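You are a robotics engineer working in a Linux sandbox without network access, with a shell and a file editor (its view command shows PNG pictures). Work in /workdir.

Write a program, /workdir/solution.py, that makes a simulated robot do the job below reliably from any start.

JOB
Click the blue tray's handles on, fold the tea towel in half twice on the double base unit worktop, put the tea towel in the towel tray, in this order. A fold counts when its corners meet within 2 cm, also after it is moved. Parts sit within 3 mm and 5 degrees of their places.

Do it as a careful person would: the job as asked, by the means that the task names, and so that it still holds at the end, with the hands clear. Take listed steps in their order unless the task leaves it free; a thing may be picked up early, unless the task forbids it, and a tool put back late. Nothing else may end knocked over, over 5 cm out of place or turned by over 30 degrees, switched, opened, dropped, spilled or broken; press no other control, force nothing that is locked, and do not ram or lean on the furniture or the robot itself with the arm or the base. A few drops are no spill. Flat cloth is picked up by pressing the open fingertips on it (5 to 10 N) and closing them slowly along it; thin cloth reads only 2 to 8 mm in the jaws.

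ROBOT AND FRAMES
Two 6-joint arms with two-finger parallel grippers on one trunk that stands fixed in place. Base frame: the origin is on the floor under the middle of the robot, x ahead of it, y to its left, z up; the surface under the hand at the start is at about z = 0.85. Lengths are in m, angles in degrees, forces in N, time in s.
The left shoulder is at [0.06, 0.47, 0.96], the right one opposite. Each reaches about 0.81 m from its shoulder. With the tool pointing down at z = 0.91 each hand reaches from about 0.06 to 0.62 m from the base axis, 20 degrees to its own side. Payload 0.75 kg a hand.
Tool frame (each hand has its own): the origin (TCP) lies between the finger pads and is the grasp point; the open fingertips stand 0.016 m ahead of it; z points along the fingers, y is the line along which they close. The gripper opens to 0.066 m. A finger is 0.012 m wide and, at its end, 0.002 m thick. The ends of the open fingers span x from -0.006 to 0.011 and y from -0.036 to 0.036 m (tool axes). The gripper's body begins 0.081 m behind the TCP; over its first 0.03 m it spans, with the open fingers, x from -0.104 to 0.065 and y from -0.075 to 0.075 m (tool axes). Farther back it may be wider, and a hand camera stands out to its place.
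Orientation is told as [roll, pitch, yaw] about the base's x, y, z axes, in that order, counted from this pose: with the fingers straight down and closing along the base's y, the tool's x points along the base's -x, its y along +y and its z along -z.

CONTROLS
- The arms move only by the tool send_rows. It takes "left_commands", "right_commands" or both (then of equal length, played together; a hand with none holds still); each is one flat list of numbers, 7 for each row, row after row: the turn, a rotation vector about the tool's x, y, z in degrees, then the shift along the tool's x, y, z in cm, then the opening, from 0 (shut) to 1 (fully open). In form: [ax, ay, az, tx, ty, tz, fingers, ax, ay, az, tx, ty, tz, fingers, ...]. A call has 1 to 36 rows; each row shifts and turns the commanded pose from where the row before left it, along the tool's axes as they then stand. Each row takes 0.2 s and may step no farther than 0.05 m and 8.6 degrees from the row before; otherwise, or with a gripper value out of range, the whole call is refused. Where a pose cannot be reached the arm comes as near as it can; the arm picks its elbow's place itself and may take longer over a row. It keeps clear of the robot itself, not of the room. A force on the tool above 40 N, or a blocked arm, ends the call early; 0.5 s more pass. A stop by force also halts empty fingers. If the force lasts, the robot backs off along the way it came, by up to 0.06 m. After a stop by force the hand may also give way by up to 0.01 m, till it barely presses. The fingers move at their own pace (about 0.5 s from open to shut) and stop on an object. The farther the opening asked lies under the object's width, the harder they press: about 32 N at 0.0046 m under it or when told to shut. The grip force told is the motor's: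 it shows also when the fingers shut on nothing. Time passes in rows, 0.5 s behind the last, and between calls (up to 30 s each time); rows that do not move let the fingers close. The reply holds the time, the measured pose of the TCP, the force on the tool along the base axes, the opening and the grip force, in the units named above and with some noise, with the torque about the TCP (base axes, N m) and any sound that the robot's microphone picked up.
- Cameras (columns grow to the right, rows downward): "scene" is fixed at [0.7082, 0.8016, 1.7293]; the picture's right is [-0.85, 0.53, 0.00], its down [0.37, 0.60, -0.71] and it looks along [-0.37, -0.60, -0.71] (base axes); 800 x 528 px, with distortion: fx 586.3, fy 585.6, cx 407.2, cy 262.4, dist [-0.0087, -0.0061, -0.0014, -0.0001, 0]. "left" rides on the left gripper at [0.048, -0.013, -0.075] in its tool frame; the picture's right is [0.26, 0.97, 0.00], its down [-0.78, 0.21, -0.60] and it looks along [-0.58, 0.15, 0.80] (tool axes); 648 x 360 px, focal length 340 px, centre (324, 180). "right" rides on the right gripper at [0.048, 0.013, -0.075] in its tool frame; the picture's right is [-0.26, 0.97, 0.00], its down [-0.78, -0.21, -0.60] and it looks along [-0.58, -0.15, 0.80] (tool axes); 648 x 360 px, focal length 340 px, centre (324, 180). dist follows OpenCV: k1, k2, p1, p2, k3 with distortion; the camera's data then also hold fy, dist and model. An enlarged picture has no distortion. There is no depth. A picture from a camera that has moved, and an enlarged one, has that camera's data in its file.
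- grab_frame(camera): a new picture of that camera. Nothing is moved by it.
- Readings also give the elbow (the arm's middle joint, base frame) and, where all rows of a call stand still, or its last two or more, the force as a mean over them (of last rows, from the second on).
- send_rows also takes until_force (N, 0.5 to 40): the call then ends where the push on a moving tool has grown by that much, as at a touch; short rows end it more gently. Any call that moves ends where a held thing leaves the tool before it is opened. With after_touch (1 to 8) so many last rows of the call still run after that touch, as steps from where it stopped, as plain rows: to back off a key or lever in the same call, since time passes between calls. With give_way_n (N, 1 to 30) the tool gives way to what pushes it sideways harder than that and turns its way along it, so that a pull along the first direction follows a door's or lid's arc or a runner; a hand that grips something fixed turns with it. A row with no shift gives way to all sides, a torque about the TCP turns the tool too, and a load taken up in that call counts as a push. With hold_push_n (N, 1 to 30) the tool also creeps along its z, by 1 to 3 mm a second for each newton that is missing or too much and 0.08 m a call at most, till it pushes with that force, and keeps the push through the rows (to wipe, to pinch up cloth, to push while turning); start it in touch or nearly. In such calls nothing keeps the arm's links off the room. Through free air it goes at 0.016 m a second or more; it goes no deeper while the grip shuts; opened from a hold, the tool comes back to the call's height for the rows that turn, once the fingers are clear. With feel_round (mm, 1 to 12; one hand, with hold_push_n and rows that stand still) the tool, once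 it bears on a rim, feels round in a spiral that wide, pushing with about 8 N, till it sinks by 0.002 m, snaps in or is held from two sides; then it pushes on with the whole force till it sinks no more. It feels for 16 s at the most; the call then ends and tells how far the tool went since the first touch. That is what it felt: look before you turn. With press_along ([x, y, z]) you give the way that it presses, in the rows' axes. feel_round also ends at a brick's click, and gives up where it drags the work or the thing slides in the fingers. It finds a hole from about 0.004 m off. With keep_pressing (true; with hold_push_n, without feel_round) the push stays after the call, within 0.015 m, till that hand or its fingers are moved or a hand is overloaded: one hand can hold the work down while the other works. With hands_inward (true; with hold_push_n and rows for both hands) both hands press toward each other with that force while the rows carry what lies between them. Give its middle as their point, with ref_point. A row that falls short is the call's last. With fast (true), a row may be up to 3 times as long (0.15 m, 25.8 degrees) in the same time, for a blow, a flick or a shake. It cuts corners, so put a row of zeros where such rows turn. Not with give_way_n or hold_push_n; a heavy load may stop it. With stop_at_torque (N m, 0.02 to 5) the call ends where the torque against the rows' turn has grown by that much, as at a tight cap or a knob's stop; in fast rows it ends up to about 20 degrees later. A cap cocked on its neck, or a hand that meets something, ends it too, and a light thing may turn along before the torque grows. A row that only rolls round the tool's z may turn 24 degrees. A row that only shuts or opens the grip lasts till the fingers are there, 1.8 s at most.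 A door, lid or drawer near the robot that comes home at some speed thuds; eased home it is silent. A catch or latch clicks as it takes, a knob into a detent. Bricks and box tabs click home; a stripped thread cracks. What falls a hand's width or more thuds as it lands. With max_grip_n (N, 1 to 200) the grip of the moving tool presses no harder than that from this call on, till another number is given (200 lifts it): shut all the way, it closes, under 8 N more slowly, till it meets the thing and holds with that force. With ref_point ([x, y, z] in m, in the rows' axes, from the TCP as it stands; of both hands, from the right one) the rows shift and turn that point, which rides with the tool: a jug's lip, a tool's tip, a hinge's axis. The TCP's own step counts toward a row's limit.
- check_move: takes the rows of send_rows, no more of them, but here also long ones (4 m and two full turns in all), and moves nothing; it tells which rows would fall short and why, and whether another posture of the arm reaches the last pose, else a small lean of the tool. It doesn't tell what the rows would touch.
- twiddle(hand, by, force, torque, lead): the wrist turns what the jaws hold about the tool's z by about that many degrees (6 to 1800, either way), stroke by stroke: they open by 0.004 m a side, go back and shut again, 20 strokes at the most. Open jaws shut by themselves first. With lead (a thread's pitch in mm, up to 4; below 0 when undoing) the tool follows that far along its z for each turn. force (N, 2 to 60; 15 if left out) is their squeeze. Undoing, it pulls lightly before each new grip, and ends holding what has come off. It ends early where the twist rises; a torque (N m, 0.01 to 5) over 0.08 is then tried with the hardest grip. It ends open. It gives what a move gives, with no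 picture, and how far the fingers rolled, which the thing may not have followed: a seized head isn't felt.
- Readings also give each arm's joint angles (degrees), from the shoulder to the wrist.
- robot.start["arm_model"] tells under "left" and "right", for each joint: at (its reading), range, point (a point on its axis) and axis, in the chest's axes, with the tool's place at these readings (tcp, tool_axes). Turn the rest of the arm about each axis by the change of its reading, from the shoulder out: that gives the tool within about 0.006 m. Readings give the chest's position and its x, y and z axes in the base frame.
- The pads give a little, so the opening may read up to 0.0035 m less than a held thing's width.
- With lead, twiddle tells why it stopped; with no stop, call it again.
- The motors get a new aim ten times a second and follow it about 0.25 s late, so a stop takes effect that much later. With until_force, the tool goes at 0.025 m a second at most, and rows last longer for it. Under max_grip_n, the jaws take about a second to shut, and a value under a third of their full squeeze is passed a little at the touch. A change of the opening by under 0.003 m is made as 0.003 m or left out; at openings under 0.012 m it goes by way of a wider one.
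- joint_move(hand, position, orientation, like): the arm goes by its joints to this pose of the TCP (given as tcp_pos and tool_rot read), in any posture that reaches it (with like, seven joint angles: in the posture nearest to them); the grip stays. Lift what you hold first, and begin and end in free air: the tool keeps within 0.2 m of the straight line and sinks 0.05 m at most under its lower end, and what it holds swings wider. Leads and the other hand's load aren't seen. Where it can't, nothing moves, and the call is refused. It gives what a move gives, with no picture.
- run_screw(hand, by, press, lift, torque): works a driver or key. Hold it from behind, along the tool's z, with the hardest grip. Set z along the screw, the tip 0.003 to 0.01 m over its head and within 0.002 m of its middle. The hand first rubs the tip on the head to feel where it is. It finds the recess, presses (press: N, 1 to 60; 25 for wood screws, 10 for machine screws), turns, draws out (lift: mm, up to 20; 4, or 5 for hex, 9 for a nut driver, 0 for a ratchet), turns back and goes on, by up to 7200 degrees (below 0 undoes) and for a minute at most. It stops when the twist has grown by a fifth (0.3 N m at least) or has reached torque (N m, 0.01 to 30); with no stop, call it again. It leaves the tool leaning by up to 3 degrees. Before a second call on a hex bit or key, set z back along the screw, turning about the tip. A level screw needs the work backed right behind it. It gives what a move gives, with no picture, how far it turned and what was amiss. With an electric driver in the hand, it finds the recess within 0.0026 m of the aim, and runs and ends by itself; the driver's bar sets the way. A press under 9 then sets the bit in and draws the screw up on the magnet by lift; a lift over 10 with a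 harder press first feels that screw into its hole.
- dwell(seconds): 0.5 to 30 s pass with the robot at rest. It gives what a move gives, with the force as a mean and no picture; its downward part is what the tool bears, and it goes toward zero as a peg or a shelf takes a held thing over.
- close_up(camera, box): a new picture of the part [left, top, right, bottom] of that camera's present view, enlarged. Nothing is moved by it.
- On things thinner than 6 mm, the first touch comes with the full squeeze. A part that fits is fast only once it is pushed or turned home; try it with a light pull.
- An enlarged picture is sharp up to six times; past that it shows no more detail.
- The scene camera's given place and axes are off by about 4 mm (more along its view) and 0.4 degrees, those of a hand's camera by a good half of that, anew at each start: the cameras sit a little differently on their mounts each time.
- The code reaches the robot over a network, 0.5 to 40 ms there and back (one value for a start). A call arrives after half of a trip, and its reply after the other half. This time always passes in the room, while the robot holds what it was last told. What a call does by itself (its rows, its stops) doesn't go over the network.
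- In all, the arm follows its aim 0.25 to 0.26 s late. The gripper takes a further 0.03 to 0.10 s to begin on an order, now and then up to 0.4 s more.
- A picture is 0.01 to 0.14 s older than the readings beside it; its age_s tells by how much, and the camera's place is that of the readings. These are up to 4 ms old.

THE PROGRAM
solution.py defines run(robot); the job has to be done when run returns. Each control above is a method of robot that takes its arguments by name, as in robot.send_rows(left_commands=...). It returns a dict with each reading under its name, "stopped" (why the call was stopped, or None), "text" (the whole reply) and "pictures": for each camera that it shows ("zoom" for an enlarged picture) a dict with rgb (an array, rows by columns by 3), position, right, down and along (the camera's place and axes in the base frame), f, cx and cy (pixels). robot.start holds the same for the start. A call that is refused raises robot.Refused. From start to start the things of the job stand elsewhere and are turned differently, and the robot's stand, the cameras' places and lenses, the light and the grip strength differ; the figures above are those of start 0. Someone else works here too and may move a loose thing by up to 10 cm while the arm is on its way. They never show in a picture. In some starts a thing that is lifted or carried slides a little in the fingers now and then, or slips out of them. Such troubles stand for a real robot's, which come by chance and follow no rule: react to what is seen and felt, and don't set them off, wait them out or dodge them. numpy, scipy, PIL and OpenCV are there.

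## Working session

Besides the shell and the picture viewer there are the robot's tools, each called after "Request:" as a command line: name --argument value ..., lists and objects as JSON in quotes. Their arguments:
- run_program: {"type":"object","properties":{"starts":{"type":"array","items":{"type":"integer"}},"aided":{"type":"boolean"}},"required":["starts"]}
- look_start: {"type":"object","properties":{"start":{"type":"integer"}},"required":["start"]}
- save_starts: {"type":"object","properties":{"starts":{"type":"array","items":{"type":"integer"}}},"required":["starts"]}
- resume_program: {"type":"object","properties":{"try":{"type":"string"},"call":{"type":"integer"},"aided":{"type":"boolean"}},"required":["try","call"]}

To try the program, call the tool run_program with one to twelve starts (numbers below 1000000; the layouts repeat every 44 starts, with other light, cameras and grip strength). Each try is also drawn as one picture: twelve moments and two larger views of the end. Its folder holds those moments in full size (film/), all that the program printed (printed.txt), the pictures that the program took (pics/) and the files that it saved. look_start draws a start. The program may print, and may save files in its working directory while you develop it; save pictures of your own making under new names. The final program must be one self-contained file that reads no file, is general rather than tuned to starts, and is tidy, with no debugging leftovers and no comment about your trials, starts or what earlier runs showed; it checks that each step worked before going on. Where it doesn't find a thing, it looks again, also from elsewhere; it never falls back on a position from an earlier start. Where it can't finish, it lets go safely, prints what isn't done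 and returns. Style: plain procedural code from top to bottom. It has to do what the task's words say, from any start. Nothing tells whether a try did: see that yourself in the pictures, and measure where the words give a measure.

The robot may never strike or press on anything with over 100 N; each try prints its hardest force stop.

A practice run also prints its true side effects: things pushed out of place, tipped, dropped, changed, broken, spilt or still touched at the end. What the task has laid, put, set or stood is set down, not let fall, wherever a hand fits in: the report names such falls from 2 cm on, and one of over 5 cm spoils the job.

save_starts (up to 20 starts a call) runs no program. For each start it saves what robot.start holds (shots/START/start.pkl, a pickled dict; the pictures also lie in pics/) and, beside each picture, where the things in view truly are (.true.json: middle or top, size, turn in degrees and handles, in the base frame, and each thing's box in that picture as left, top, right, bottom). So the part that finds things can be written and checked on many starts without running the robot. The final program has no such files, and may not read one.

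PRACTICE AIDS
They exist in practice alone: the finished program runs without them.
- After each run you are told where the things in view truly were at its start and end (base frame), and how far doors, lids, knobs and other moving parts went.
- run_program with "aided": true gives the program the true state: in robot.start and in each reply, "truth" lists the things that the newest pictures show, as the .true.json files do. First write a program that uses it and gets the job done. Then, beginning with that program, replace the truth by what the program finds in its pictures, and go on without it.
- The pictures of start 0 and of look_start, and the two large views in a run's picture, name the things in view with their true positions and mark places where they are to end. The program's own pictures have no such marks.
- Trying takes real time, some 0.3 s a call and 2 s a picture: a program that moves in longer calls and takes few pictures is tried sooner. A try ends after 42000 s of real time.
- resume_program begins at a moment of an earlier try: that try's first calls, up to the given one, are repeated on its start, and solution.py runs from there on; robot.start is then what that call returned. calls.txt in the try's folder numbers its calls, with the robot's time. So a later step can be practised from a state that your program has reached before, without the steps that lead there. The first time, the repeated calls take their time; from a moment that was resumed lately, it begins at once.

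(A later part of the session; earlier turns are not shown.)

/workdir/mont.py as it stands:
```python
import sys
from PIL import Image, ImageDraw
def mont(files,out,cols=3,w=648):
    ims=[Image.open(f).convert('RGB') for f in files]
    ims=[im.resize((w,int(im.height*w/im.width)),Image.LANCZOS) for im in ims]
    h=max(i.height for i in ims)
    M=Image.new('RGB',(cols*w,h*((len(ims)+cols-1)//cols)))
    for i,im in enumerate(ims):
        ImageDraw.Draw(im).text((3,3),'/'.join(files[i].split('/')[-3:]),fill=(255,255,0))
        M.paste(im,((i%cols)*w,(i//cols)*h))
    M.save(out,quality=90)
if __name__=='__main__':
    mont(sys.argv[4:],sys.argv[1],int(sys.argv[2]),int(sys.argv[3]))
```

Request:
run_program --starts '[2024,2027,2030,2033,2036,2039,2042,2045,2048,2051,2054,2057]' --aided true

```text
start 2024: the program ran to its end; ended at 292 s after 186 calls; force stops 0; side effects: none; picture: runs/040_start2024/film.png
truly, at the start (base frame, m): towel tray middle [0.385, -0.274, 0.876], turned -87.0 degrees; tray handle middle [0.372, -0.22, 0.877], turned -91.0 degrees; tray handle middle [0.377, -0.309, 0.877], turned -83.0 degrees; tea towel middle [0.467, 0.098, 0.851], its own corners [[0.305, 0.292, 0.855], [0.31, -0.071, 0.854], [0.611, -0.084, 0.852], [0.606, 0.28, 0.851]], 100% lying open; double base unit worktop top [0.598, 0.235, 0.85], turned -90.0 degrees; cloth tray top [0.385, -0.274, 0.854], turned -87.0 degrees; kettle switch middle [0.6, -0.319, 0.888], turned to 0.0 degrees (shut 0.0, open 14.0); kettle lid middle [0.709, -0.304, 1.065], turned to -0.0 degrees (shut 0.0, open 82.0); mug middle [0.59, -0.49, 0.897], turned -120.0 degrees; electric kettle middle [0.699, -0.33, 0.964], turned -110.0 degrees
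truly, at the end (base frame, m): towel tray middle [0.385, -0.274, 0.876], turned -87.0 degrees; tray handle middle [0.378, -0.146, 0.913], turned -87.0 degrees; tray handle middle [0.391, -0.402, 0.913], turned -87.0 degrees; tea towel middle [0.394, -0.265, 0.859], its own corners [[0.465, -0.167, 0.855], [0.46, -0.179, 0.859], [0.468, -0.17, 0.863], [0.463, -0.181, 0.855]], 28% lying open; double base unit worktop top [0.598, 0.235, 0.85], turned -90.0 degrees; cloth tray top [0.385, -0.274, 0.854], turned -87.0 degrees; steel mixing bowl middle [0.43, 0.44, 0.912], turned -90.0 degrees
truly, parts that move: kettle switch turns from 0 (shut) to 14 (open) degrees: 0 at the start, 0 to 0 on the way, 0 at the end; kettle lid turns from 0 (shut) to 82 (open) degrees: -0 at the start, -0 to -0 on the way, -0 at the end; food waste caddy lid turns from 0 (shut) to 108 (open) degrees: -0 at the start, -0 to -0 on the way, -0 at the end; right double base unit door turns from 0 (shut) to 108 (open) degrees: 0 at the start, 0 to 0 on the way, 0 at the end; food waste caddy handle turns from -94 (shut) to 94 (open) degrees: -94 at the start, -94 to -94 on the way, -94 at the end; left double base unit door turns from 0 (shut) to 108 (open) degrees: 0 at the start, 0 to 0 on the way, 0 at the end; top drawer slides from 0 (shut) to 565 (open) mm: 0 at the start, 0 to 0 on the way, 0 at the end; second drawer slides from 0 (shut) to 565 (open) mm: 0 at the start, 0 to 0 on the way, 0 at the end

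start 2027: the program ran to its end; ended at 308 s after 196 calls; force stops 0; side effects: none; picture: runs/040_start2027/film.png
truly, at the start (base frame, m): towel tray middle [0.404, -0.266, 0.876], turned -91.0 degrees; tray handle middle [0.395, -0.211, 0.877], turned -95.0 degrees; tray handle middle [0.393, -0.301, 0.877], turned -87.0 degrees; tea towel middle [0.469, 0.101, 0.851], its own corners [[0.287, 0.276, 0.855], [0.333, -0.085, 0.854], [0.632, -0.064, 0.852], [0.587, 0.297, 0.851]], 100% lying open; double base unit worktop top [0.598, 0.235, 0.85], turned -90.0 degrees; cloth tray top [0.404, -0.266, 0.854], turned -91.0 degrees; steel mixing bowl middle [0.43, 0.44, 0.912], turned -90.0 degrees; kettle switch middle [0.6, -0.319, 0.888], turned to 0.0 degrees (shut 0.0, open 14.0)
truly, at the end (base frame, m): towel tray middle [0.404, -0.267, 0.876], turned -91.0 degrees; tray handle middle [0.406, -0.139, 0.913], turned -91.0 degrees; tray handle middle [0.401, -0.395, 0.913], turned -91.0 degrees; tea towel middle [0.408, -0.261, 0.859], its own corners [[0.487, -0.168, 0.856], [0.482, -0.184, 0.861], [0.491, -0.178, 0.866], [0.479, -0.191, 0.855]], 28% lying open; double base unit worktop top [0.598, 0.235, 0.85], turned -90.0 degrees; cloth tray top [0.404, -0.267, 0.854], turned -91.0 degrees; steel mixing bowl middle [0.43, 0.44, 0.912], turned -90.0 degrees
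truly, parts that move: kettle switch turns from 0 (shut) to 14 (open) degrees: 0 at the start, 0 to 0 on the way, 0 at the end; food waste caddy lid turns from 0 (shut) to 108 (open) degrees: -0 at the start, -0 to -0 on the way, -0 at the end; right double base unit door turns from 0 (shut) to 108 (open) degrees: 0 at the start, 0 to 0 on the way, 0 at the end; kettle lid turns from 0 (shut) to 82 (open) degrees: -0 at the start, -0 to -0 on the way, -0 at the end; food waste caddy handle turns from -94 (shut) to 94 (open) degrees: -94 at the start, -94 to -94 on the way, -94 at the end; left double base unit door turns from 0 (shut) to 108 (open) degrees: 0 at the start, 0 to 0 on the way, 0 at the end; top drawer slides from 0 (shut) to 565 (open) mm: 0 at the start, 0 to 0 on the way, 0 at the end; second drawer slides from 0 (shut) to 565 (open) mm: 0 at the start, 0 to 0 on the way, 0 at the end

start 2030: the program ran to its end; ended at 295 s after 189 calls; force stops 0; side effects: none; picture: runs/040_start2030/film.png
truly, at the start (base frame, m): towel tray middle [0.394, -0.27, 0.876], turned -87.0 degrees; tray handle middle [0.381, -0.216, 0.877], turned -91.0 degrees; tray handle middle [0.385, -0.306, 0.877], turned -83.0 degrees; tea towel middle [0.449, 0.099, 0.851], its own corners [[0.27, 0.277, 0.855], [0.309, -0.084, 0.854], [0.609, -0.068, 0.852], [0.571, 0.293, 0.851]], 100% lying open; double base unit worktop top [0.598, 0.235, 0.85], turned -90.0 degrees; cloth tray top [0.394, -0.27, 0.854], turned -87.0 degrees; kettle switch middle [0.6, -0.319, 0.888], turned to 0.0 degrees (shut 0.0, open 14.0); kettle lid middle [0.709, -0.303, 1.065], turned to -0.0 degrees (shut 0.0, open 82.0)
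truly, at the end (base frame, m): towel tray middle [0.394, -0.266, 0.876], turned -87.0 degrees; tray handle middle [0.387, -0.138, 0.913], turned -87.0 degrees; tray handle middle [0.401, -0.394, 0.913], turned -87.0 degrees; tea towel middle [0.403, -0.259, 0.86], its own corners [[0.469, -0.156, 0.855], [0.468, -0.176, 0.86], [0.476, -0.166, 0.864], [0.471, -0.172, 0.855]], 28% lying open; double base unit worktop top [0.598, 0.235, 0.85], turned -90.0 degrees; cloth tray top [0.394, -0.266, 0.854], turned -87.0 degrees; steel mixing bowl middle [0.43, 0.44, 0.912], turned -90.0 degrees
truly, parts that move: kettle switch turns from 0 (shut) to 14 (open) degrees: 0 at the start, 0 to 0 on the way, 0 at the end; kettle lid turns from 0 (shut) to 82 (open) degrees: -0 at the start, -0 to -0 on the way, -0 at the end; food waste caddy lid turns from 0 (shut) to 108 (open) degrees: -0 at the start, -0 to -0 on the way, -0 at the end; food waste caddy handle turns from -94 (shut) to 94 (open) degrees: -94 at the start, -94 to -94 on the way, -94 at the end; right double base unit door turns from 0 (shut) to 108 (open) degrees: 0 at the start, 0 to 0 on the way, 0 at the end; left double base unit door turns from 0 (shut) to 108 (open) degrees: 0 at the start, 0 to 0 on the way, 0 at the end; top drawer slides from 0 (shut) to 565 (open) mm: 0 at the start, 0 to 0 on the way, 0 at the end; second drawer slides from 0 (shut) to 565 (open) mm: 0 at the start, 0 to 0 on the way, 0 at the end

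start 2033: the program ran to its end; ended at 316 s after 195 calls; force stops 0; side effects: none; picture: runs/040_start2033/film.png
truly, at the start (base frame, m): towel tray middle [0.384, -0.285, 0.876], turned -86.0 degrees; tray handle middle [0.37, -0.23, 0.877], turned -90.0 degrees; tray handle middle [0.377, -0.32, 0.877], turned -82.0 degrees; tea towel middle [0.494, 0.096, 0.851], its own corners [[0.317, 0.276, 0.855], [0.352, -0.086, 0.854], [0.652, -0.072, 0.852], [0.618, 0.289, 0.851]], 100% lying open; double base unit worktop top [0.598, 0.235, 0.85], turned -90.0 degrees; cloth tray top [0.384, -0.285, 0.854], turned -86.0 degrees; kettle switch middle [0.6, -0.319, 0.888], turned to 0.0 degrees (shut 0.0, open 14.0); kettle lid middle [0.709, -0.303, 1.065], turned to -0.0 degrees (shut 0.0, open 82.0); mug middle [0.59, -0.49, 0.897], turned -120.0 degrees; electric kettle middle [0.699, -0.33, 0.964], turned -110.0 degrees; kettle base middle [0.71, -0.3, 0.861], turned -110.0 degrees
truly, at the end (base frame, m): towel tray middle [0.384, -0.285, 0.876], turned -86.0 degrees; tray handle middle [0.375, -0.157, 0.913], turned -86.0 degrees; tray handle middle [0.393, -0.413, 0.913], turned -86.0 degrees; tea towel middle [0.384, -0.288, 0.859], its own corners [[0.453, -0.191, 0.855], [0.444, -0.196, 0.86], [0.454, -0.191, 0.862], [0.45, -0.202, 0.855]], 29% lying open; double base unit worktop top [0.598, 0.235, 0.85], turned -90.0 degrees; cloth tray top [0.384, -0.285, 0.854], turned -86.0 degrees; steel mixing bowl middle [0.43, 0.44, 0.912], turned -90.0 degrees; tumbler middle [0.62, -0.65, 0.896], turned -90.0 degrees
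truly, parts that move: kettle switch turns from 0 (shut) to 14 (open) degrees: 0 at the start, 0 to 0 on the way, 0 at the end; kettle lid turns from 0 (shut) to 82 (open) degrees: -0 at the start, -0 to -0 on the way, -0 at the end; food waste caddy lid turns from 0 (shut) to 108 (open) degrees: -0 at the start, -0 to -0 on the way, -0 at the end; food waste caddy handle turns from -94 (shut) to 94 (open) degrees: -94 at the start, -94 to -94 on the way, -94 at the end; left double base unit door turns from 0 (shut) to 108 (open) degrees: 0 at the start, 0 to 0 on the way, 0 at the end; right double base unit door turns from 0 (shut) to 108 (open) degrees: 0 at the start, 0 to 0 on the way, 0 at the end; top drawer slides from 0 (shut) to 565 (open) mm: 0 at the start, 0 to 0 on the way, 0 at the end; second drawer slides from 0 (shut) to 565 (open) mm: 0 at the start, 0 to 0 on the way, 0 at the end

start 2036: the program ran to its end; ended at 294 s after 191 calls; force stops 0; side effects: none; picture: runs/040_start2036/film.png
truly, at the start (base frame, m): towel tray middle [0.386, -0.29, 0.876], turned -87.0 degrees; tray handle middle [0.373, -0.235, 0.877], turned -91.0 degrees; tray handle middle [0.378, -0.325, 0.877], turned -83.0 degrees; tea towel middle [0.472, 0.096, 0.851], its own corners [[0.311, 0.291, 0.855], [0.314, -0.072, 0.854], [0.615, -0.086, 0.852], [0.612, 0.277, 0.851]], 100% lying open; double base unit worktop top [0.598, 0.235, 0.85], turned -90.0 degrees; cloth tray top [0.386, -0.29, 0.854], turned -87.0 degrees; kettle switch middle [0.6, -0.319, 0.888], turned to 0.0 degrees (shut 0.0, open 14.0); mug middle [0.59, -0.49, 0.897], turned -120.0 degrees; kettle lid middle [0.709, -0.304, 1.065], turned to -0.0 degrees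 (shut 0.0, open 82.0); electric kettle middle [0.699, -0.33, 0.964], turned -110.0 degrees; kettle base middle [0.71, -0.3, 0.861], turned -110.0 degrees; tumbler middle [0.62, -0.65, 0.896], turned -90.0 degrees; steel mixing bowl middle [0.43, 0.44, 0.912], turned -90.0 degrees
truly, at the end (base frame, m): towel tray middle [0.387, -0.291, 0.876], turned -86.0 degrees; tray handle middle [0.38, -0.163, 0.913], turned -86.0 degrees; tray handle middle [0.395, -0.419, 0.913], turned -87.0 degrees; tea towel middle [0.388, -0.295, 0.86], its own corners [[0.454, -0.192, 0.855], [0.446, -0.205, 0.86], [0.457, -0.198, 0.862], [0.453, -0.205, 0.855]], 28% lying open; double base unit worktop top [0.598, 0.235, 0.85], turned -90.0 degrees; cloth tray top [0.387, -0.291, 0.854], turned -86.0 degrees; steel mixing bowl middle [0.43, 0.44, 0.912], turned -90.0 degrees
truly, parts that move: kettle switch turns from 0 (shut) to 14 (open) degrees: 0 at the start, 0 to 0 on the way, 0 at the end; kettle lid turns from 0 (shut) to 82 (open) degrees: -0 at the start, -0 to -0 on the way, -0 at the end; food waste caddy lid turns from 0 (shut) to 108 (open) degrees: -0 at the start, -0 to -0 on the way, -0 at the end; food waste caddy handle turns from -94 (shut) to 94 (open) degrees: -94 at the start, -94 to -94 on the way, -94 at the end; left double base unit door turns from 0 (shut) to 108 (open) degrees: 0 at the start, 0 to 0 on the way, 0 at the end; right double base unit door turns from 0 (shut) to 108 (open) degrees: 0 at the start, 0 to 0 on the way, 0 at the end; top drawer slides from 0 (shut) to 565 (open) mm: 0 at the start, 0 to 0 on the way, 0 at the end; second drawer slides from 0 (shut) to 565 (open) mm: 0 at the start, 0 to 0 on the way, 0 at the end

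start 2039: the program ran to its end; ended at 281 s after 182 calls; force stops 0; side effects: none; picture: runs/040_start2039/film.png
truly, at the start (base frame, m): towel tray middle [0.39, -0.334, 0.876], turned -96.0 degrees; tray handle middle [0.386, -0.279, 0.877], turned -100.0 degrees; tray handle middle [0.376, -0.368, 0.877], turned -92.0 degrees; tea towel middle [0.473, 0.039, 0.851], its own corners [[0.291, 0.213, 0.855], [0.336, -0.147, 0.854], [0.636, -0.125, 0.852], [0.591, 0.235, 0.851]], 100% lying open; double base unit worktop top [0.598, 0.185, 0.85], turned -90.0 degrees; cloth tray top [0.39, -0.334, 0.854], turned -96.0 degrees; steel mixing bowl middle [0.43, 0.39, 0.912], turned -90.0 degrees; food waste caddy lid middle [0.729, 0.38, 1.045], turned to -0.0 degrees (shut 0.0, open 108.0); kettle switch middle [0.6, -0.369, 0.888], turned to 0.0 degrees (shut 0.0, open 14.0); food waste caddy middle [0.73, 0.38, 0.944], turned -90.0 degrees; kettle lid middle [0.709, -0.354, 1.065], turned to -0.0 degrees (shut 0.0, open 82.0); mug middle [0.59, -0.54, 0.897], turned -120.0 degrees; electric kettle middle [0.699, -0.38, 0.964], turned -110.0 degrees; food waste caddy handle middle [0.824, 0.38, 1.003], turned to -94.0 degrees (shut -94.0, open 94.0)
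truly, at the end (base frame, m): towel tray middle [0.389, -0.336, 0.876], turned -96.0 degrees; tray handle middle [0.402, -0.208, 0.913], turned -96.0 degrees; tray handle middle [0.376, -0.463, 0.913], turned -96.0 degrees; tea towel middle [0.394, -0.332, 0.859], its own corners [[0.485, -0.252, 0.855], [0.477, -0.261, 0.859], [0.484, -0.254, 0.864], [0.48, -0.265, 0.855]], 28% lying open; double base unit worktop top [0.598, 0.185, 0.85], turned -90.0 degrees; cloth tray top [0.389, -0.336, 0.854], turned -96.0 degrees; steel mixing bowl middle [0.43, 0.39, 0.912], turned -90.0 degrees
truly, parts that move: food waste caddy lid turns from 0 (shut) to 108 (open) degrees: -0 at the start, -0 to -0 on the way, -0 at the end; kettle switch turns from 0 (shut) to 14 (open) degrees: 0 at the start, 0 to 0 on the way, 0 at the end; kettle lid turns from 0 (shut) to 82 (open) degrees: -0 at the start, -0 to -0 on the way, -0 at the end; food waste caddy handle turns from -94 (shut) to 94 (open) degrees: -94 at the start, -94 to -94 on the way, -94 at the end; right double base unit door turns from 0 (shut) to 108 (open) degrees: 0 at the start, 0 to 0 on the way, 0 at the end; left double base unit door turns from 0 (shut) to 108 (open) degrees: 0 at the start, 0 to 0 on the way, 0 at the end; top drawer slides from 0 (shut) to 565 (open) mm: 0 at the start, 0 to 0 on the way, 0 at the end; second drawer slides from 0 (shut) to 565 (open) mm: 0 at the start, 0 to 0 on the way, 0 at the end

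start 2042: the program ran to its end; ended at 277 s after 181 calls; force stops 0; side effects: none; picture: runs/040_start2042/film.png
truly, at the start (base frame, m): towel tray middle [0.392, -0.287, 0.876], turned -85.0 degrees; tray handle middle [0.377, -0.233, 0.877], turned -89.0 degrees; tray handle middle [0.385, -0.322, 0.877], turned -81.0 degrees; tea towel middle [0.484, 0.099, 0.851], its own corners [[0.316, 0.288, 0.855], [0.333, -0.075, 0.854], [0.633, -0.078, 0.852], [0.617, 0.285, 0.851]], 100% lying open; double base unit worktop top [0.598, 0.235, 0.85], turned -90.0 degrees; cloth tray top [0.392, -0.287, 0.854], turned -85.0 degrees; kettle switch middle [0.6, -0.319, 0.888], turned to 0.0 degrees (shut 0.0, open 14.0); kettle lid middle [0.709, -0.303, 1.065], turned to -0.0 degrees (shut 0.0, open 82.0); mug middle [0.59, -0.49, 0.897], turned -120.0 degrees
truly, at the end (base frame, m): towel tray middle [0.393, -0.288, 0.876], turned -85.0 degrees; tray handle middle [0.382, -0.16, 0.913], turned -85.0 degrees; tray handle middle [0.404, -0.415, 0.913], turned -85.0 degrees; tea towel middle [0.395, -0.286, 0.861], its own corners [[0.471, -0.19, 0.855], [0.462, -0.2, 0.86], [0.467, -0.191, 0.864], [0.465, -0.203, 0.855]], 26% lying open; double base unit worktop top [0.598, 0.235, 0.85], turned -90.0 degrees; cloth tray top [0.393, -0.288, 0.854], turned -85.0 degrees; steel mixing bowl middle [0.43, 0.44, 0.912], turned -90.0 degrees
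truly, parts that move: kettle switch turns from 0 (shut) to 14 (open) degrees: 0 at the start, 0 to 0 on the way, 0 at the end; kettle lid turns from 0 (shut) to 82 (open) degrees: -0 at the start, -0 to -0 on the way, -0 at the end; food waste caddy lid turns from 0 (shut) to 108 (open) degrees: -0 at the start, -0 to -0 on the way, -0 at the end; food waste caddy handle turns from -94 (shut) to 94 (open) degrees: -94 at the start, -94 to -94 on the way, -94 at the end; left double base unit door turns from 0 (shut) to 108 (open) degrees: 0 at the start, 0 to 0 on the way, 0 at the end; right double base unit door turns from 0 (shut) to 108 (open) degrees: 0 at the start, 0 to 0 on the way, 0 at the end; top drawer slides from 0 (shut) to 565 (open) mm: 0 at the start, 0 to 0 on the way, 0 at the end; second drawer slides from 0 (shut) to 565 (open) mm: 0 at the start, 0 to 0 on the way, 0 at the end

start 2045: the program ran to its end; ended at 289 s after 183 calls; force stops 0; side effects: none; picture: runs/040_start2045/film.png
truly, at the start (base frame, m): towel tray middle [0.382, -0.345, 0.876], turned -93.0 degrees; tray handle middle [0.375, -0.289, 0.877], turned -97.0 degrees; tray handle middle [0.37, -0.379, 0.877], turned -89.0 degrees; tea towel middle [0.445, 0.045, 0.851], its own corners [[0.285, 0.24, 0.855], [0.287, -0.123, 0.854], [0.586, -0.138, 0.852], [0.586, 0.225, 0.851]], 100% lying open; double base unit worktop top [0.598, 0.185, 0.85], turned -90.0 degrees; cloth tray top [0.382, -0.345, 0.854], turned -93.0 degrees; kettle switch middle [0.6, -0.369, 0.888], turned to 0.0 degrees (shut 0.0, open 14.0); kettle lid middle [0.709, -0.354, 1.065], turned to -0.0 degrees (shut 0.0, open 82.0); steel mixing bowl middle [0.43,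 0.39, 0.912], turned -90.0 degrees
truly, at the end (base frame, m): towel tray middle [0.382, -0.345, 0.876], turned -93.0 degrees; tray handle middle [0.389, -0.217, 0.913], turned -93.0 degrees; tray handle middle [0.375, -0.473, 0.913], turned -93.0 degrees; tea towel middle [0.385, -0.345, 0.861], its own corners [[0.46, -0.253, 0.855], [0.452, -0.26, 0.86], [0.462, -0.254, 0.86], [0.453, -0.266, 0.855]], 28% lying open; double base unit worktop top [0.598, 0.185, 0.85], turned -90.0 degrees; cloth tray top [0.382, -0.345, 0.854], turned -93.0 degrees; steel mixing bowl middle [0.43, 0.39, 0.912], turned -90.0 degrees; mug middle [0.59, -0.54, 0.897], turned -120.0 degrees
truly, parts that move: kettle switch turns from 0 (shut) to 14 (open) degrees: 0 at the start, 0 to 0 on the way, 0 at the end; kettle lid turns from 0 (shut) to 82 (open) degrees: -0 at the start, -0 to -0 on the way, -0 at the end; right double base unit door turns from 0 (shut) to 108 (open) degrees: 0 at the start, 0 to 0 on the way, 0 at the end; food waste caddy lid turns from 0 (shut) to 108 (open) degrees: -0 at the start, -0 to -0 on the way, -0 at the end; food waste caddy handle turns from -94 (shut) to 94 (open) degrees: -94 at the start, -94 to -94 on the way, -94 at the end; left double base unit door turns from 0 (shut) to 108 (open) degrees: 0 at the start, 0 to 0 on the way, 0 at the end; top drawer slides from 0 (shut) to 565 (open) mm: 0 at the start, 0 to 0 on the way, 0 at the end; second drawer slides from 0 (shut) to 565 (open) mm: 0 at the start, 0 to 0 on the way, 0 at the end

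start 2048: the program ran to its end; ended at 295 s after 188 calls; force stops 0; side effects: none; picture: runs/040_start2048/film.png
truly, at the start (base frame, m): towel tray middle [0.382, -0.271, 0.876], turned -89.0 degrees; tray handle middle [0.372, -0.216, 0.877], turned -93.0 degrees; tray handle middle [0.373, -0.306, 0.877], turned -85.0 degrees; tea towel middle [0.428, 0.099, 0.851], its own corners [[0.262, 0.289, 0.855], [0.275, -0.074, 0.854], [0.576, -0.079, 0.852], [0.563, 0.284, 0.851]], 100% lying open; double base unit worktop top [0.598, 0.235, 0.85], turned -90.0 degrees; cloth tray top [0.382, -0.271, 0.854], turned -89.0 degrees; kettle switch middle [0.6, -0.319, 0.888], turned to 0.0 degrees (shut 0.0, open 14.0); kettle lid middle [0.709, -0.304, 1.065], turned to -0.0 degrees (shut 0.0, open 82.0); steel mixing bowl middle [0.43, 0.44, 0.912], turned -90.0 degrees
truly, at the end (base frame, m): towel tray middle [0.382, -0.272, 0.876], turned -89.0 degrees; tray handle middle [0.379, -0.144, 0.913], turned -89.0 degrees; tray handle middle [0.384, -0.4, 0.913], turned -89.0 degrees; tea towel middle [0.389, -0.273, 0.86], its own corners [[0.464, -0.175, 0.856], [0.456, -0.188, 0.86], [0.463, -0.181, 0.866], [0.461, -0.189, 0.855]], 28% lying open; double base unit worktop top [0.598, 0.235, 0.85], turned -90.0 degrees; cloth tray top [0.382, -0.272, 0.854], turned -89.0 degrees; steel mixing bowl middle [0.43, 0.44, 0.912], turned -90.0 degrees
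truly, parts that move: kettle switch turns from 0 (shut) to 14 (open) degrees: 0 at the start, 0 to 0 on the way, 0 at the end; kettle lid turns from 0 (shut) to 82 (open) degrees: -0 at the start, -0 to -0 on the way, -0 at the end; food waste caddy lid turns from 0 (shut) to 108 (open) degrees: -0 at the start, -0 to -0 on the way, -0 at the end; food waste caddy handle turns from -94 (shut) to 94 (open) degrees: -94 at the start, -94 to -94 on the way, -94 at the end; right double base unit door turns from 0 (shut) to 108 (open) degrees: 0 at the start, 0 to 0 on the way, 0 at the end; left double base unit door turns from 0 (shut) to 108 (open) degrees: 0 at the start, 0 to 0 on the way, 0 at the end; top drawer slides from 0 (shut) to 565 (open) mm: 0 at the start, 0 to 0 on the way, 0 at the end; second drawer slides from 0 (shut) to 565 (open) mm: 0 at the start, 0 to 0 on the way, 0 at the end

start 2051: the program ran to its end; ended at 313 s after 203 calls; force stops 0; side effects: none; picture: runs/040_start2051/film.png
truly, at the start (base frame, m): towel tray middle [0.437, -0.371, 0.876], turned -84.0 degrees; tray handle middle [0.421, -0.317, 0.877], turned -88.0 degrees; tray handle middle [0.431, -0.407, 0.877], turned -80.0 degrees; tea towel middle [0.48, 0.042, 0.851], its own corners [[0.299, 0.218, 0.855], [0.342, -0.143, 0.854], [0.642, -0.124, 0.852], [0.6, 0.237, 0.851]], 100% lying open; double base unit worktop top [0.648, 0.185, 0.85], turned -90.0 degrees; cloth tray top [0.437, -0.371, 0.854], turned -84.0 degrees; steel mixing bowl middle [0.48, 0.39, 0.912], turned -90.0 degrees; food waste caddy lid middle [0.779, 0.38, 1.045], turned to -0.0 degrees (shut 0.0, open 108.0); food waste caddy middle [0.78, 0.38, 0.944],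 turned -90.0 degrees
truly, at the end (base frame, m): towel tray middle [0.436, -0.371, 0.876], turned -83.0 degrees; tray handle middle [0.421, -0.244, 0.913], turned -83.0 degrees; tray handle middle [0.451, -0.498, 0.913], turned -83.0 degrees; tea towel middle [0.44, -0.375, 0.858], its own corners [[0.507, -0.278, 0.855], [0.504, -0.287, 0.86], [0.509, -0.278, 0.864], [0.505, -0.29, 0.855]], 28% lying open; double base unit worktop top [0.648, 0.185, 0.85], turned -90.0 degrees; cloth tray top [0.436, -0.371, 0.854], turned -83.0 degrees; steel mixing bowl middle [0.48, 0.39, 0.912], turned -90.0 degrees
truly, parts that move: food waste caddy lid turns from 0 (shut) to 108 (open) degrees: -0 at the start, -0 to -0 on the way, -0 at the end; kettle switch turns from 0 (shut) to 14 (open) degrees: 0 at the start, 0 to 0 on the way, 0 at the end; kettle lid turns from 0 (shut) to 82 (open) degrees: -0 at the start, -0 to -0 on the way, -0 at the end; food waste caddy handle turns from -94 (shut) to 94 (open) degrees: -94 at the start, -94 to -94 on the way, -94 at the end; left double base unit door turns from 0 (shut) to 108 (open) degrees: 0 at the start, 0 to 0 on the way, 0 at the end; right double base unit door turns from 0 (shut) to 108 (open) degrees: 0 at the start, 0 to 0 on the way, 0 at the end; top drawer slides from 0 (shut) to 565 (open) mm: 0 at the start, 0 to 0 on the way, 0 at the end; second drawer slides from 0 (shut) to 565 (open) mm: 0 at the start, 0 to 0 on the way, 0 at the end

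start 2054: the program ran to its end; ended at 296 s after 189 calls; force stops 0; side effects: none; picture: runs/040_start2054/film.png
truly, at the start (base frame, m): towel tray middle [0.382, -0.266, 0.876], turned -92.0 degrees; tray handle middle [0.375, -0.211, 0.877], turned -96.0 degrees; tray handle middle [0.371, -0.301, 0.877], turned -88.0 degrees; tea towel middle [0.428, 0.102, 0.851], its own corners [[0.259, 0.29, 0.855], [0.278, -0.073, 0.854], [0.578, -0.074, 0.852], [0.561, 0.289, 0.851]], 100% lying open; double base unit worktop top [0.598, 0.235, 0.85], turned -90.0 degrees; cloth tray top [0.382, -0.266, 0.854], turned -92.0 degrees; kettle switch middle [0.6, -0.319, 0.888], turned to 0.0 degrees (shut 0.0, open 14.0); kettle lid middle [0.709, -0.304, 1.065], turned to -0.0 degrees (shut 0.0, open 82.0); mug middle [0.59, -0.49, 0.897], turned -120.0 degrees; electric kettle middle [0.699, -0.33, 0.964], turned -110.0 degrees
truly, at the end (base frame, m): towel tray middle [0.383, -0.266, 0.876], turned -92.0 degrees; tray handle middle [0.388, -0.138, 0.913], turned -92.0 degrees; tray handle middle [0.378, -0.394, 0.913], turned -93.0 degrees; tea towel middle [0.385, -0.264, 0.859], its own corners [[0.467, -0.175, 0.855], [0.458, -0.185, 0.861], [0.463, -0.175, 0.865], [0.462, -0.188, 0.855]], 28% lying open; double base unit worktop top [0.598, 0.235, 0.85], turned -90.0 degrees; cloth tray top [0.383, -0.266, 0.854], turned -92.0 degrees; steel mixing bowl middle [0.43, 0.44, 0.912], turned -90.0 degrees
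truly, parts that move: kettle switch turns from 0 (shut) to 14 (open) degrees: 0 at the start, 0 to 0 on the way, 0 at the end; kettle lid turns from 0 (shut) to 82 (open) degrees: -0 at the start, -0 to -0 on the way, -0 at the end; food waste caddy lid turns from 0 (shut) to 108 (open) degrees: -0 at the start, -0 to -0 on the way, -0 at the end; food waste caddy handle turns from -94 (shut) to 94 (open) degrees: -94 at the start, -94 to -94 on the way, -94 at the end; left double base unit door turns from 0 (shut) to 108 (open) degrees: 0 at the start, 0 to 0 on the way, 0 at the end; right double base unit door turns from 0 (shut) to 108 (open) degrees: 0 at the start, 0 to 0 on the way, 0 at the end; top drawer slides from 0 (shut) to 565 (open) mm: 0 at the start, 0 to 0 on the way, 0 at the end; second drawer slides from 0 (shut) to 565 (open) mm: 0 at the start, 0 to 0 on the way, 0 at the end

start 2057: the program ran to its end; ended at 274 s after 183 calls; force stops 0; side effects: none; picture: runs/040_start2057/film.png
truly, at the start (base frame, m): towel tray middle [0.447, -0.378, 0.876], turned -93.0 degrees; tray handle middle [0.44, -0.322, 0.877], turned -97.0 degrees; tray handle middle [0.435, -0.412, 0.877], turned -89.0 degrees; tea towel middle [0.566, -0.008, 0.851], its own corners [[0.39, 0.173, 0.855], [0.422, -0.189, 0.854], [0.723, -0.178, 0.852], [0.691, 0.184, 0.851]], 100% lying open; double base unit worktop top [0.648, 0.135, 0.85], turned -90.0 degrees; cloth tray top [0.447, -0.378, 0.854], turned -93.0 degrees; steel mixing bowl middle [0.48, 0.34, 0.912], turned -90.0 degrees; kettle switch middle [0.65, -0.419, 0.888], turned to 0.0 degrees (shut 0.0, open 14.0); kettle lid middle [0.759, -0.404, 1.065], turned to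 -0.0 degrees (shut 0.0, open 82.0); mug middle [0.64, -0.59, 0.897], turned -120.0 degrees; food waste caddy lid middle [0.779, 0.33, 1.045], turned to -0.0 degrees (shut 0.0, open 108.0); electric kettle middle [0.749, -0.43, 0.964], turned -110.0 degrees; food waste caddy middle [0.78, 0.33, 0.944], turned -90.0 degrees
truly, at the end (base frame, m): towel tray middle [0.446, -0.378, 0.876], turned -93.0 degrees; tray handle middle [0.453, -0.25, 0.913], turned -93.0 degrees; tray handle middle [0.44, -0.506, 0.913], turned -93.0 degrees; tea towel middle [0.45, -0.379, 0.859], its own corners [[0.54, -0.299, 0.855], [0.531, -0.302, 0.859], [0.536, -0.295, 0.863], [0.53, -0.309, 0.855]], 29% lying open; double base unit worktop top [0.648, 0.135, 0.85], turned -90.0 degrees; cloth tray top [0.446, -0.378, 0.854], turned -93.0 degrees; steel mixing bowl middle [0.48, 0.34, 0.912], turned -90.0 degrees
truly, parts that move: kettle switch turns from 0 (shut) to 14 (open) degrees: 0 at the start, 0 to 0 on the way, 0 at the end; kettle lid turns from 0 (shut) to 82 (open) degrees: -0 at the start, -0 to -0 on the way, -0 at the end; food waste caddy lid turns from 0 (shut) to 108 (open) degrees: -0 at the start, -0 to -0 on the way, -0 at the end; food waste caddy handle turns from -94 (shut) to 94 (open) degrees: -94 at the start, -94 to -94 on the way, -94 at the end; right double base unit door turns from 0 (shut) to 108 (open) degrees: 0 at the start, 0 to 0 on the way, 0 at the end; left double base unit door turns from 0 (shut) to 108 (open) degrees: 0 at the start, 0 to 0 on the way, 0 at the end; top drawer slides from 0 (shut) to 565 (open) mm: 0 at the start, 0 to 0 on the way, 0 at the end; second drawer slides from 0 (shut) to 565 (open) mm: 0 at the start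, 0 to 0 on the way, 0 at the end
```

```bash
cd /workdir; python st3.py 040; python dec.py 040; grep -h "UNDONE\|PACKET" runs/040_*/log.txt
```

```text
           f: along 0 1 2 | shift along 0 1 2 | shift across 0 1 2 | over | tabs held | tabs hang | sink | w | f e
040 2024    32)  12   1  14 |   0  -2  -2 |   2   2   3 |  32  25  38  21 |  35  27  40  18 |  34  27  41  18 |   0  -1  -2 | 0.0034 | 17.3 14.5
040 2027    32)  12  -2   9 |  10   9   8 |   3   5   6 |  33  23  34  21 |  35  23  36  11 |  34  23  36  11 |   0  -1  -1 | 0.0035 | 17.9 24.4
040 2030    32)  12  -2  10 |  -0  -3  -2 |   5   5   4 |  33  24  36  22 |  34  24  38  21 |  35  25  39  22 |   1   0  -1 | 0.0036 | 18.5 20.6
040 2033    32)  13   4  13 |  -2  -2  -2 |   2   5   7 |  26  23  32  17 |  31  26  37  15 |  31  25  37  15 |   1   0  -2 | 0.0037 | 15.1 13.6
040 2036    32)  12   2  13 |  -1  -6  -5 |   1   4   2 |  30  23  35  19 |  28  20  33  13 |  29  21  34  14 |  -1   1   3 | 0.0037 | 16.8 16.1
040 2039    32)  15   3  13 |  -3  -3  -3 |   4   5   6 |  31  24  35  20 |  33  24  37  14 |  34  25  38  16 |   3   1   3 | 0.0035 | 16.8 14.8
040 2042    32)  14   4  14 |  -0  -3  -3 |   1   2   3 |  31  26  36  19 |  32  26  37  14 |  30  24  35  13 |  -1   0   0 | 0.0035 | 17.1 15.1
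040 2045    32)  12   4  15 |   2   0   0 |  -1   1   1 |  29  23  34  18 |  27  21  35  12 |  27  21  35  13 |   1   2   3 | 0.0037 | 16.9 15.8
040 2048    32)  14   2  11 |  -1  -4  -4 |   2   2   3 |  28  20  31  17 |  30  22  35  13 |  30  21  34  13 |   1  -3  -1 | 0.0035 | 17.3 15.8
040 2051    32)  13   4  16 |  -2  -2  -3 |   1  -0   1 |  27  22  33  16 |  32  27  40  15 |  31  26  39  14 |   1  -2  -5 | 0.0033 | 18.7 15.5
040 2054    32)  14   1  11 |  -1  -1  -1 |   1   3   4 |  28  19  30  16 |  27  18  32  11 |  28  19  32  10 |   0   0   2 | 0.0038 | 18.5 16.4
040 2057    32)  16   8  17 |  -2  -3  -3 |  -1   2   3 |  26  22  31  14 |  30  26  37  13 |  30  25  36  12 |   1  -1  -4 | 0.0035 | 19.7 17.2
f mean [[13.228403290625854, 4.207600363047682, 0.2500000000000002], [2.307932822930047, 1.2945439623339285, 5.583333333333339], [13.116579970602354, -0.2788850240895194, 9.916666666666677]] 
f sd [[1.2, 1.7, 0.4], [2.7, 2.4, 1.0], [2.2, 3.1, 2.0]]
                  mx    my    ex    ey   m1x   m1y   m2x   m2y    hx    hy   tex   tey   dnx   dny fallx fally   plx   ply   trx   trz  lagx  lagy   yaw  free
040_start2024    0.0  -3.0   2.0   0.0   5.0   3.0   5.0  -3.0   0.0   1.0  11.3  -2.6  -1.5  -7.5  25.5 -11.5 -26.0 -14.0  -2.0 -16.5   7.0   7.0  -9.9 353.0
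040_start2027   -7.0  -3.0   1.0  -3.0   6.0   3.0  12.0  -4.0  -3.0   1.0  14.8  -0.4  -1.0  -8.0  27.0 -13.0 -28.0 -17.0  -1.0 -19.5   8.0   6.0 -15.1 352.0
040_start2030   -7.0  -4.0   1.0  -1.5  10.0   7.0   5.0   1.0   1.0   3.0   9.1   1.9  -1.5  -8.5  21.5  -5.5 -23.0 -13.0  -1.0 -16.5   6.0  -1.0 -13.1 354.0
040_start2033    0.0  -2.0  -0.5  -3.0   5.0   3.0   4.0   0.0   2.0   2.0   9.0   1.1  -2.0 -13.5  20.0  -4.5 -19.0 -17.0   6.0 -16.0   3.0  -1.0 -11.2 355.0
040_start2036    0.0  -3.0   1.0  -2.0   7.0   5.0   3.0  -1.0   1.0   2.0  10.3   2.2  -2.5 -11.5  22.5  -6.5 -21.0 -18.0   1.5 -15.0   3.0  -1.0 -10.9 355.0
040_start2039    0.0  -2.0   2.0  -1.0   4.0   3.0   2.0  -1.0  -1.0   1.0   7.2  -1.2  -3.0 -13.0  22.0  -6.0 -23.0 -16.0  -0.5 -16.0   9.0  14.0  -8.0 354.0
040_start2042    2.0   0.0   0.5  -2.0   4.0   2.0   3.0  -2.0   1.0   1.0  10.1   3.9  -1.0  -4.0  24.0  -8.0 -25.0 -14.0  -3.5 -15.5   7.0   2.0  -7.9 352.0
040_start2045    2.0  -3.0  -0.5  -3.0   4.0   2.0   6.0  -1.0   1.0   2.0  12.3  -2.1  -1.5 -12.0  24.5  -8.0 -21.0 -16.0   4.5 -17.5   3.0   1.0  -9.1 353.0
040_start2048   -1.0   0.0   1.0  -2.5   2.0   1.0   6.0  -2.0   2.0   1.0   6.5  -0.3  -1.5 -12.0  18.5  -6.0 -20.0 -16.0   6.0 -17.0   5.0   3.0  -8.3 358.0
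040_start2051    3.0  -2.0   2.0  -3.5   6.0   4.0   2.0  -2.0  -1.0   2.0  10.5   2.7  -1.5  -5.0  21.5 -10.0 -21.0 -15.0  -0.5 -14.0   5.0  -2.0 -13.6 354.0
040_start2054    0.0   1.0   0.5  -1.5   5.0   3.0   4.0  -2.0   0.0   2.0  10.1   3.5  -2.5 -11.0  22.5  -5.0 -22.0 -17.0   2.5 -16.0   7.0   1.0 -12.1 355.0
040_start2057    5.0  -2.0   1.0  -2.0   4.0   4.0   2.0  -1.0   1.0   2.0   9.5  -2.5  -1.5 -10.0  22.5  -5.0 -20.0 -11.0   1.5 -15.0   6.0   4.0  -7.1 354.0
mean            -0.2  -1.9   0.9  -2.1   5.2   3.3   4.5  -1.5   0.3   1.7  10.0   0.5  -1.8  -9.7  22.7  -7.4 -22.4 -15.3   1.1 -16.2   5.8   2.8 -10.5 354.1
sd               3.4   1.4   0.8   1.0   1.9   1.5   2.7   1.3   1.4   0.6   2.1   2.2   0.6   3.0   2.2   2.6   2.6   1.9   3.0   1.3   1.9   4.4   2.5   1.6
corr along      0.71 -0.40  0.07 -0.05 -0.09  0.11 -0.52  0.22  0.18  0.18  0.05 -0.42 -0.04  0.00  0.08 -0.00  0.36  0.35  0.00  0.51 -0.40 -0.05  0.39 -0.21
along 1.5666666666666664 1.6747404442347344
229.9 PACKET [12, -7, 0] -1.1
291.7 UNDONE []
245.7 PACKET [11, -10, 0] -2.1
308.1 UNDONE []
232.5 PACKET [11, -4, 0] 1.7
294.6 UNDONE []
243.7 PACKET [10, -6, 0] -1.0
315.5 UNDONE []
222.2 PACKET [11, -6, 0] 0.4
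294.1 UNDONE []
219.4 PACKET [9, -4, 0] -0.5
281.2 UNDONE []
212.5 PACKET [12, -2, 0] -0.6
276.9 UNDONE []
226.8 PACKET [14, -7, 0] 0.4
288.7 UNDONE []
231.8 PACKET [9, -7, 0] 0.1
294.5 UNDONE []
240.7 PACKET [13, -5, 0] -0.3
313.2 UNDONE []
233.5 PACKET [12, -4, 0] 0.8
295.9 UNDONE []
213.0 PACKET [12, -4, 0] 0.3
273.9 UNDONE []
```

```bash
cd /workdir; sed -n '/TURNED/,$p' runs/040_start2027/log.txt | cut -c1-330; ls runs/040_start2027/ | tr '\n' ' '
```

```text
187.0 TURNED off [[5, -9, 0], [-4, -10, 0]] true over [9, 18] z [0, -10] pairs [13, -2, 2] [9, 9, 10]
193.6    still 0.93 [-1, -2, 0]
205.1    find here 0.78 [-2, -4, 0]
205.1 TURNED off [[-2, 5, 0], [3, 5, 0]] true over [15, 22] z [-3, -17] pairs [12, -4, 2] [7, 7, 14]
211.7 LOOK take2 left 0.8 vs scene [5, 2, -3]
211.7 LOOK take2 right 0.9 vs scene [-1, 0, 0]
214.4    under l err [-1, 3, -1] F [0, 4, 0] w 0.0659 r err [0, 0, -1] F [-2, -5, 2] w 0.0659 
216.2    lifted l err [-1, -1, -1] F [0, -1, -3] w 0.0659 r err [-1, -1, -4] F [-1, 0, -4] w 0.0659 
220.7    shut l err [1, 1, 1] F [1, 0, 2] w 0.0022 r err [3, 0, 5] F [-1, 1, 2] w 0.0022 
222.7 TAB2 0.86 plain [-28, -17, -17] far end lag [8, 6, 0] free length 352 true (tool) [[-2, -1, -13], [0, 1, -26]] far vs truth [1, -4] under [1, -2] drift [-1, 0, 0]
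245.7 RES2 max 18 [[11,0,-3],[-6,4,1],[-1,-7,5],[-3,4,-4]] miss [-7, -3, 7] tip-low [-32, 18, 13] tab [[1, -4, 13], [-3, -12, 23]] hand [-3, 1] low moved [6, 3] [11, -4] [1, 0] yaw -15.1
245.7    find here 0.93 [9, -4, 0]
245.7 PACKET [11, -10, 0] -2.1
245.7    tray 0.84
245.7    find here 0.93 [0, 0, 0]
245.7 BROUGHT [335, -128] 130 max 18 [[11,0,-3],[-6,4,1],[-1,-7,5],[-3,4,-4]] vs truth [0, -3, -2] over [-325, -308, -313, -311]
250.7    still 0.99 [0, 0, 0]
266.9    find here 0.99 [-2, 2, 0]
266.9 BROUGHT [-2, 2] 0 max 19 [[-5,-8,-6],[5,3,5],[-6,6,7],[7,0,-6]] vs truth [0, 2, 7] over [33, 23, 34, 21]
273.0 LOOK take3 right 0.94 vs scene [-3, -1, 2]
275.4    under r err [-1, -1, 0] F [0, -7, 1] w 0.0659 
277.7    lifted r err [1, -2, -8] F [0, 0, -2] w 0.0659 
282.0    shut r err [0, -1, -1] F [0, 0, -1] w 0.0035 
282.0 HELD3 max 27 [[-6,-9,4],[3,3,-2],[-4,6,10],[8,2,-14]] [[13, 5, -35], [2, 0, -23], [-3, -1, -36], [4, 2, -11]]
285.7 HANG max 26 [[-5,-12,-2],[2,3,0],[-2,-3,12],[5,10,-10]] tabs [-34, -23, -36, -11] w 0.0035
290.5    tray 0.83
290.5    tray moved [0, 0, 0]
299.4 LAID max 28 [[-2,9,6],[-1,-2,-2],[4,-2,11],[-2,-6,-16]] [5, 12, 25]
308.1 END max 24 [[2,12,-4],[-3,-4,1],[6,2,6],[-6,-11,-5]] [92, -81, 9] pale -0.95
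308.1 UNDONE []
calls.txt f000_start.jpg f002_start.jpg f017_flat.jpg f033_flat.jpg f034_flat.jpg f035_flat.jpg f036_flat.jpg f037_flat.jpg f038_take1.jpg f039_take1.jpg f040_drawn1.jpg f044_strip.jpg f045_strip.jpg f046_turned.jpg f047_turned.jpg f048_turned.jpg f049_take2.jpg f050_take2.jpg f051_far2.jpg f055_folded.jpg f058_packet.jpg f059_packet.jpg f060_packet.jpg f061_take3.jpg film film.png k000_start_z.png k001_start_z.png k002_start_z.png k003_cal_l.png k004_cal_r.png k005_cal_l.png k006_cal_r.png k007_cal_l.png k008_cal_r.png k009_cal_l.png k010_cal_r.png k011_cal_l.png k012_cal_r.png k013_cal_l.png k014_cal_r.png k015_cal_l.png k016_cal_r.png k017_flat_z.png k018_tray_z.png k019_tray_z.png k020_handle_r.png k021_held_r.png k022_tongue_r.png k023_over_r.png k024_tray_z.png k025_tray_z.png k026_handle_r.png k027_held_r.png k028_tongue_r.png k029_over_r.png k030_over_z.png k031_over_z.png k032_over_z.png k033_flat_z.png k034_flat_z.png k035_flat_z.png k036_flat_z.png k037_flat_z.png k038_take1_l.png k039_take1_r.png k040_drawn1_z.png k041_hover1_z.png k042_down_z.png k043_fold1_z.png k044_strip_z.png k045_strip_z.png k046_turned_z.png k047_turned_z.png k048_turned_z.png k049_take2_l.png k050_take2_r.png k051_far2_z.png k052_hover2_z.png k053_down_z.png k054_fold2_z.png k055_folded_z.png k056_folded_z.png k057_folded_z.png k058_packet_z.png k059_packet_z.png k060_packet_z.png k061_take3_r.png k062_held3_z.png k063_hanging_z.png k064_tray3_z.png k065_tray3_z.png k066_laid_z.png k067_end_z.png kept.pkl log.txt o019_tray_1.jpg o019_tray_2.jpg o019_tray_3.jpg o019_tray_4.jpg o019_tray_5.jpg o019_tray_6.jpg o019_tray_7.jpg o020_handle_8.jpg o021_held_9.jpg o022_tongue_10.jpg o022_tongue_11.jpg o023_over_12.jpg o023_over_13.jpg o025_tray_14.jpg o025_tray_15.jpg o025_tray_16.jpg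 o025_tray_17.jpg o025_tray_18.jpg o025_tray_19.jpg o025_tray_20.jpg o025_tray_21.jpg o026_handle_22.jpg o027_held_23.jpg o028_tongue_24.jpg o028_tongue_25.jpg o029_over_26.jpg o029_over_27.jpg o032_over_28.jpg o032_over_29.jpg o032_over_30.jpg o032_over_31.jpg o032_over_32.jpg o032_over_33.jpg o057_folded_34.jpg o057_folded_35.jpg o057_folded_36.jpg o057_folded_37.jpg o057_folded_38.jpg o057_folded_39.jpg o057_folded_40.jpg o065_tray3_41.jpg o065_tray3_42.jpg o065_tray3_43.jpg o065_tray3_44.jpg o065_tray3_45.jpg o065_tray3_46.jpg o065_tray3_47.jpg pics printed.txt solution.py 
```

```bash
cd /workdir; python st3.py 038 039 | cut -c1-170
```

```text
           f: along 0 1 2 | shift along 0 1 2 | shift across 0 1 2 | over | tabs held | tabs hang | sink | w | f e
038 1000    12]  17   7  15 |   6   7   6 |   3   1  -0 |  35  27  35  17 |  40  36  46  14 |  41  37  46  14 |   1  -2  -6 | 0.0036 | 19.9 24.6
038 1009    12]  12  -1  10 |   2   4   5 |   4   3   4 |  32  20  32  19 |  37  32  45  20 |  35  28  42  16 |   1   0  -6 | 0.0034 | 18.5 16.9
038 727     12]  14  -1   7 |   8   7   8 |   4   2   3 |  34  20  29  19 |  39  31  41  17 |  41  33  43  18 |   2  -1  -7 | 0.0033 | 19.0 21.6
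038 750     22]  13   1  11 |   6   7   7 |  -2  -1  -3 |  32  22  33  19 |  38  30  42  16 |  38  30  43  17 |   1   0  -5 | 0.0032 | 16.6 22.8
038 755     22]  13   3  11 |   2  -1   1 |   1   2   4 |  33  25  34  19 |  38  32  42  20 |  37  31  41  19 |   0   0  -6 | 0.0032 | 17.1 15.7
038 762     22]  15  -1   6 |  -0  -0   1 |   1   4   4 |  34  24  31  19 |  29  29  39  21 |  29  28  39  21 |  -1   0  -7 | 0.0034 | 19.9 19.3
038 771     22]  14   3  12 |   4   2   2 |   2  -3  -3 |  35  27  37  20 |  37  32  43  15 |  38  32  43  15 |   1   0  -4 | 0.0032 | 18.3 19.9
038 780     22]  14   4  13 |   7   6   7 |  -3  -1  -4 |  30  21  30  16 |  36  30  40  13 |  36  30  41  13 |   2   0  -6 | 0.0032 | 16.2 22.2
038 789     22]  11  -0  11 |   2   1   1 |   1   0   1 |  27  17  29  16 |  31  25  38  15 |  30  23  36  13 |  -1   1  -7 | 0.0036 | 17.7 15.3
038 797     12]  14   6  16 |   3   5   7 |   2   5   7 |  25  18  29  11 |  29  25  37   9 |  29  25  37   8 |  -1   1  -3 | 0.0032 | 22.5 24.1
038 803     12]  14   1  13 |   4   6   7 |   1   4   2 |  31  23  34  19 |  39  33  46  18 |  38  33  47  17 |   3  -2  -7 | 0.0032 | 16.4 20.6
038 808     12]  12  -2   9 |   2   4   4 |   2   0   1 |  35  24  34  22 |  39  33  45  23 |  37  32  44  21 |   2  -3  -6 | 0.0033 | 20.1 17.0
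039 881     29]  12   3  15 |   2  -3  -3 |   4   5   5 |  28  21  33  17 |  29  24  37  12 |  28  22  36  11 |   0   1   0 | 0.0034 | 19.3 18.4
039 887     29]  13   3  12 |   1  -2  -1 |   0  -2   0 |  30  24  33  19 |  33  28  39  16 |  31  26  37  14 |   0   0  -4 | 0.0031 | 18.4 17.0
039 894     29]  14  -2   4 |  -1  -3  -1 |   2  -1   2 |  29  21  28  18 |  33  26  35  17 |  31  24  34  15 |   0   0  -3 | 0.0035 | 21.6 18.0
039 900     29]  14   0  11 |   1  -2  -3 |   2   3   2 |  33  23  35  20 |  37  27  40  19 |  37  27  41  19 |   0   1  -2 | 0.0032 | 15.2 17.7
039 905     29]  15   5  12 |   0  -3  -3 |   1  -1   0 |  32  25  33  19 |  32  26  35  15 |  33  26  35  16 |  -1   1   0 | 0.0035 | 15.7 15.6
039 913     29]  13   6  16 |   1  -1  -2 |   1  -2  -0 |  24  18  28  12 |  29  25  37  10 |  28  24  36   9 |   2  -1  -4 | 0.0033 | 19.3 17.0
039 927     36]  12   1  14 |  -1  -3  -3 |   2   3   4 |  30  21  35  18 |  30  22  37  15 |  31  23  37  17 |   2   0   1 | 0.0036 | 17.3 15.4
039 933     36]  14   2  11 |   0  -2  -1 |   3   2   3 |  31  22  32  19 |  32  23  34  13 |  30  21  32  11 |   1   0   0 | 0.0034 | 16.5 16.2
039 937     36]  15   5  13 |   0  -3  -2 |   2   0   3 |  27  20  28  15 |  29  22  32  11 |  28  20  31  10 |   2  -1  -2 | 0.0034 | 18.8 17.5
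039 940     36]  12  -2   9 |  -2  -6  -5 |   2   3   4 |  34  24  36  23 |  23  24  38  21 |  22  21  35  20 |   3  -1   0 | 0.0034 | 15.3 19.1
039 959     36]  14   3  13 |  -3  -5  -6 |   3  -1   1 |  29  22  33  18 |  28  20  32  13 |  26  19  30  11 |   0   0   3 | 0.0036 | 15.6 14.4
039 964     36]  16   6  14 |   1  -3  -3 |   3   4   4 |  30  22  30  14 |  27  21  29   9 |  29  22  31  10 |  -1   1   1 | 0.0035 | 17.0 17.0
f mean [[13.749032279442071, -1.51312309372947, 0.45833333333333365], [2.0852926755275623, 4.164683883608723, 6.6666666666666705], [11.527165136865845, -1.071129428681892
f sd [[1.3, 4.6, 0.6], [2.8, 3.9, 2.0], [3.0, 6.3, 2.5]]
```

```bash
cd /workdir; d=runs/040_start2027; e=runs/040_start2030; python mont.py v/m.png 4 480 $d/k052_hover2_z.png $d/k054_fold2_z.png $d/k060_packet_z.png $d/k061_take3_r.png $d/k062_held3_z.png $d/k063_hanging_z.png $d/k066_laid_z.png $d/k067_end_z.png
```

```text
(no output)
```

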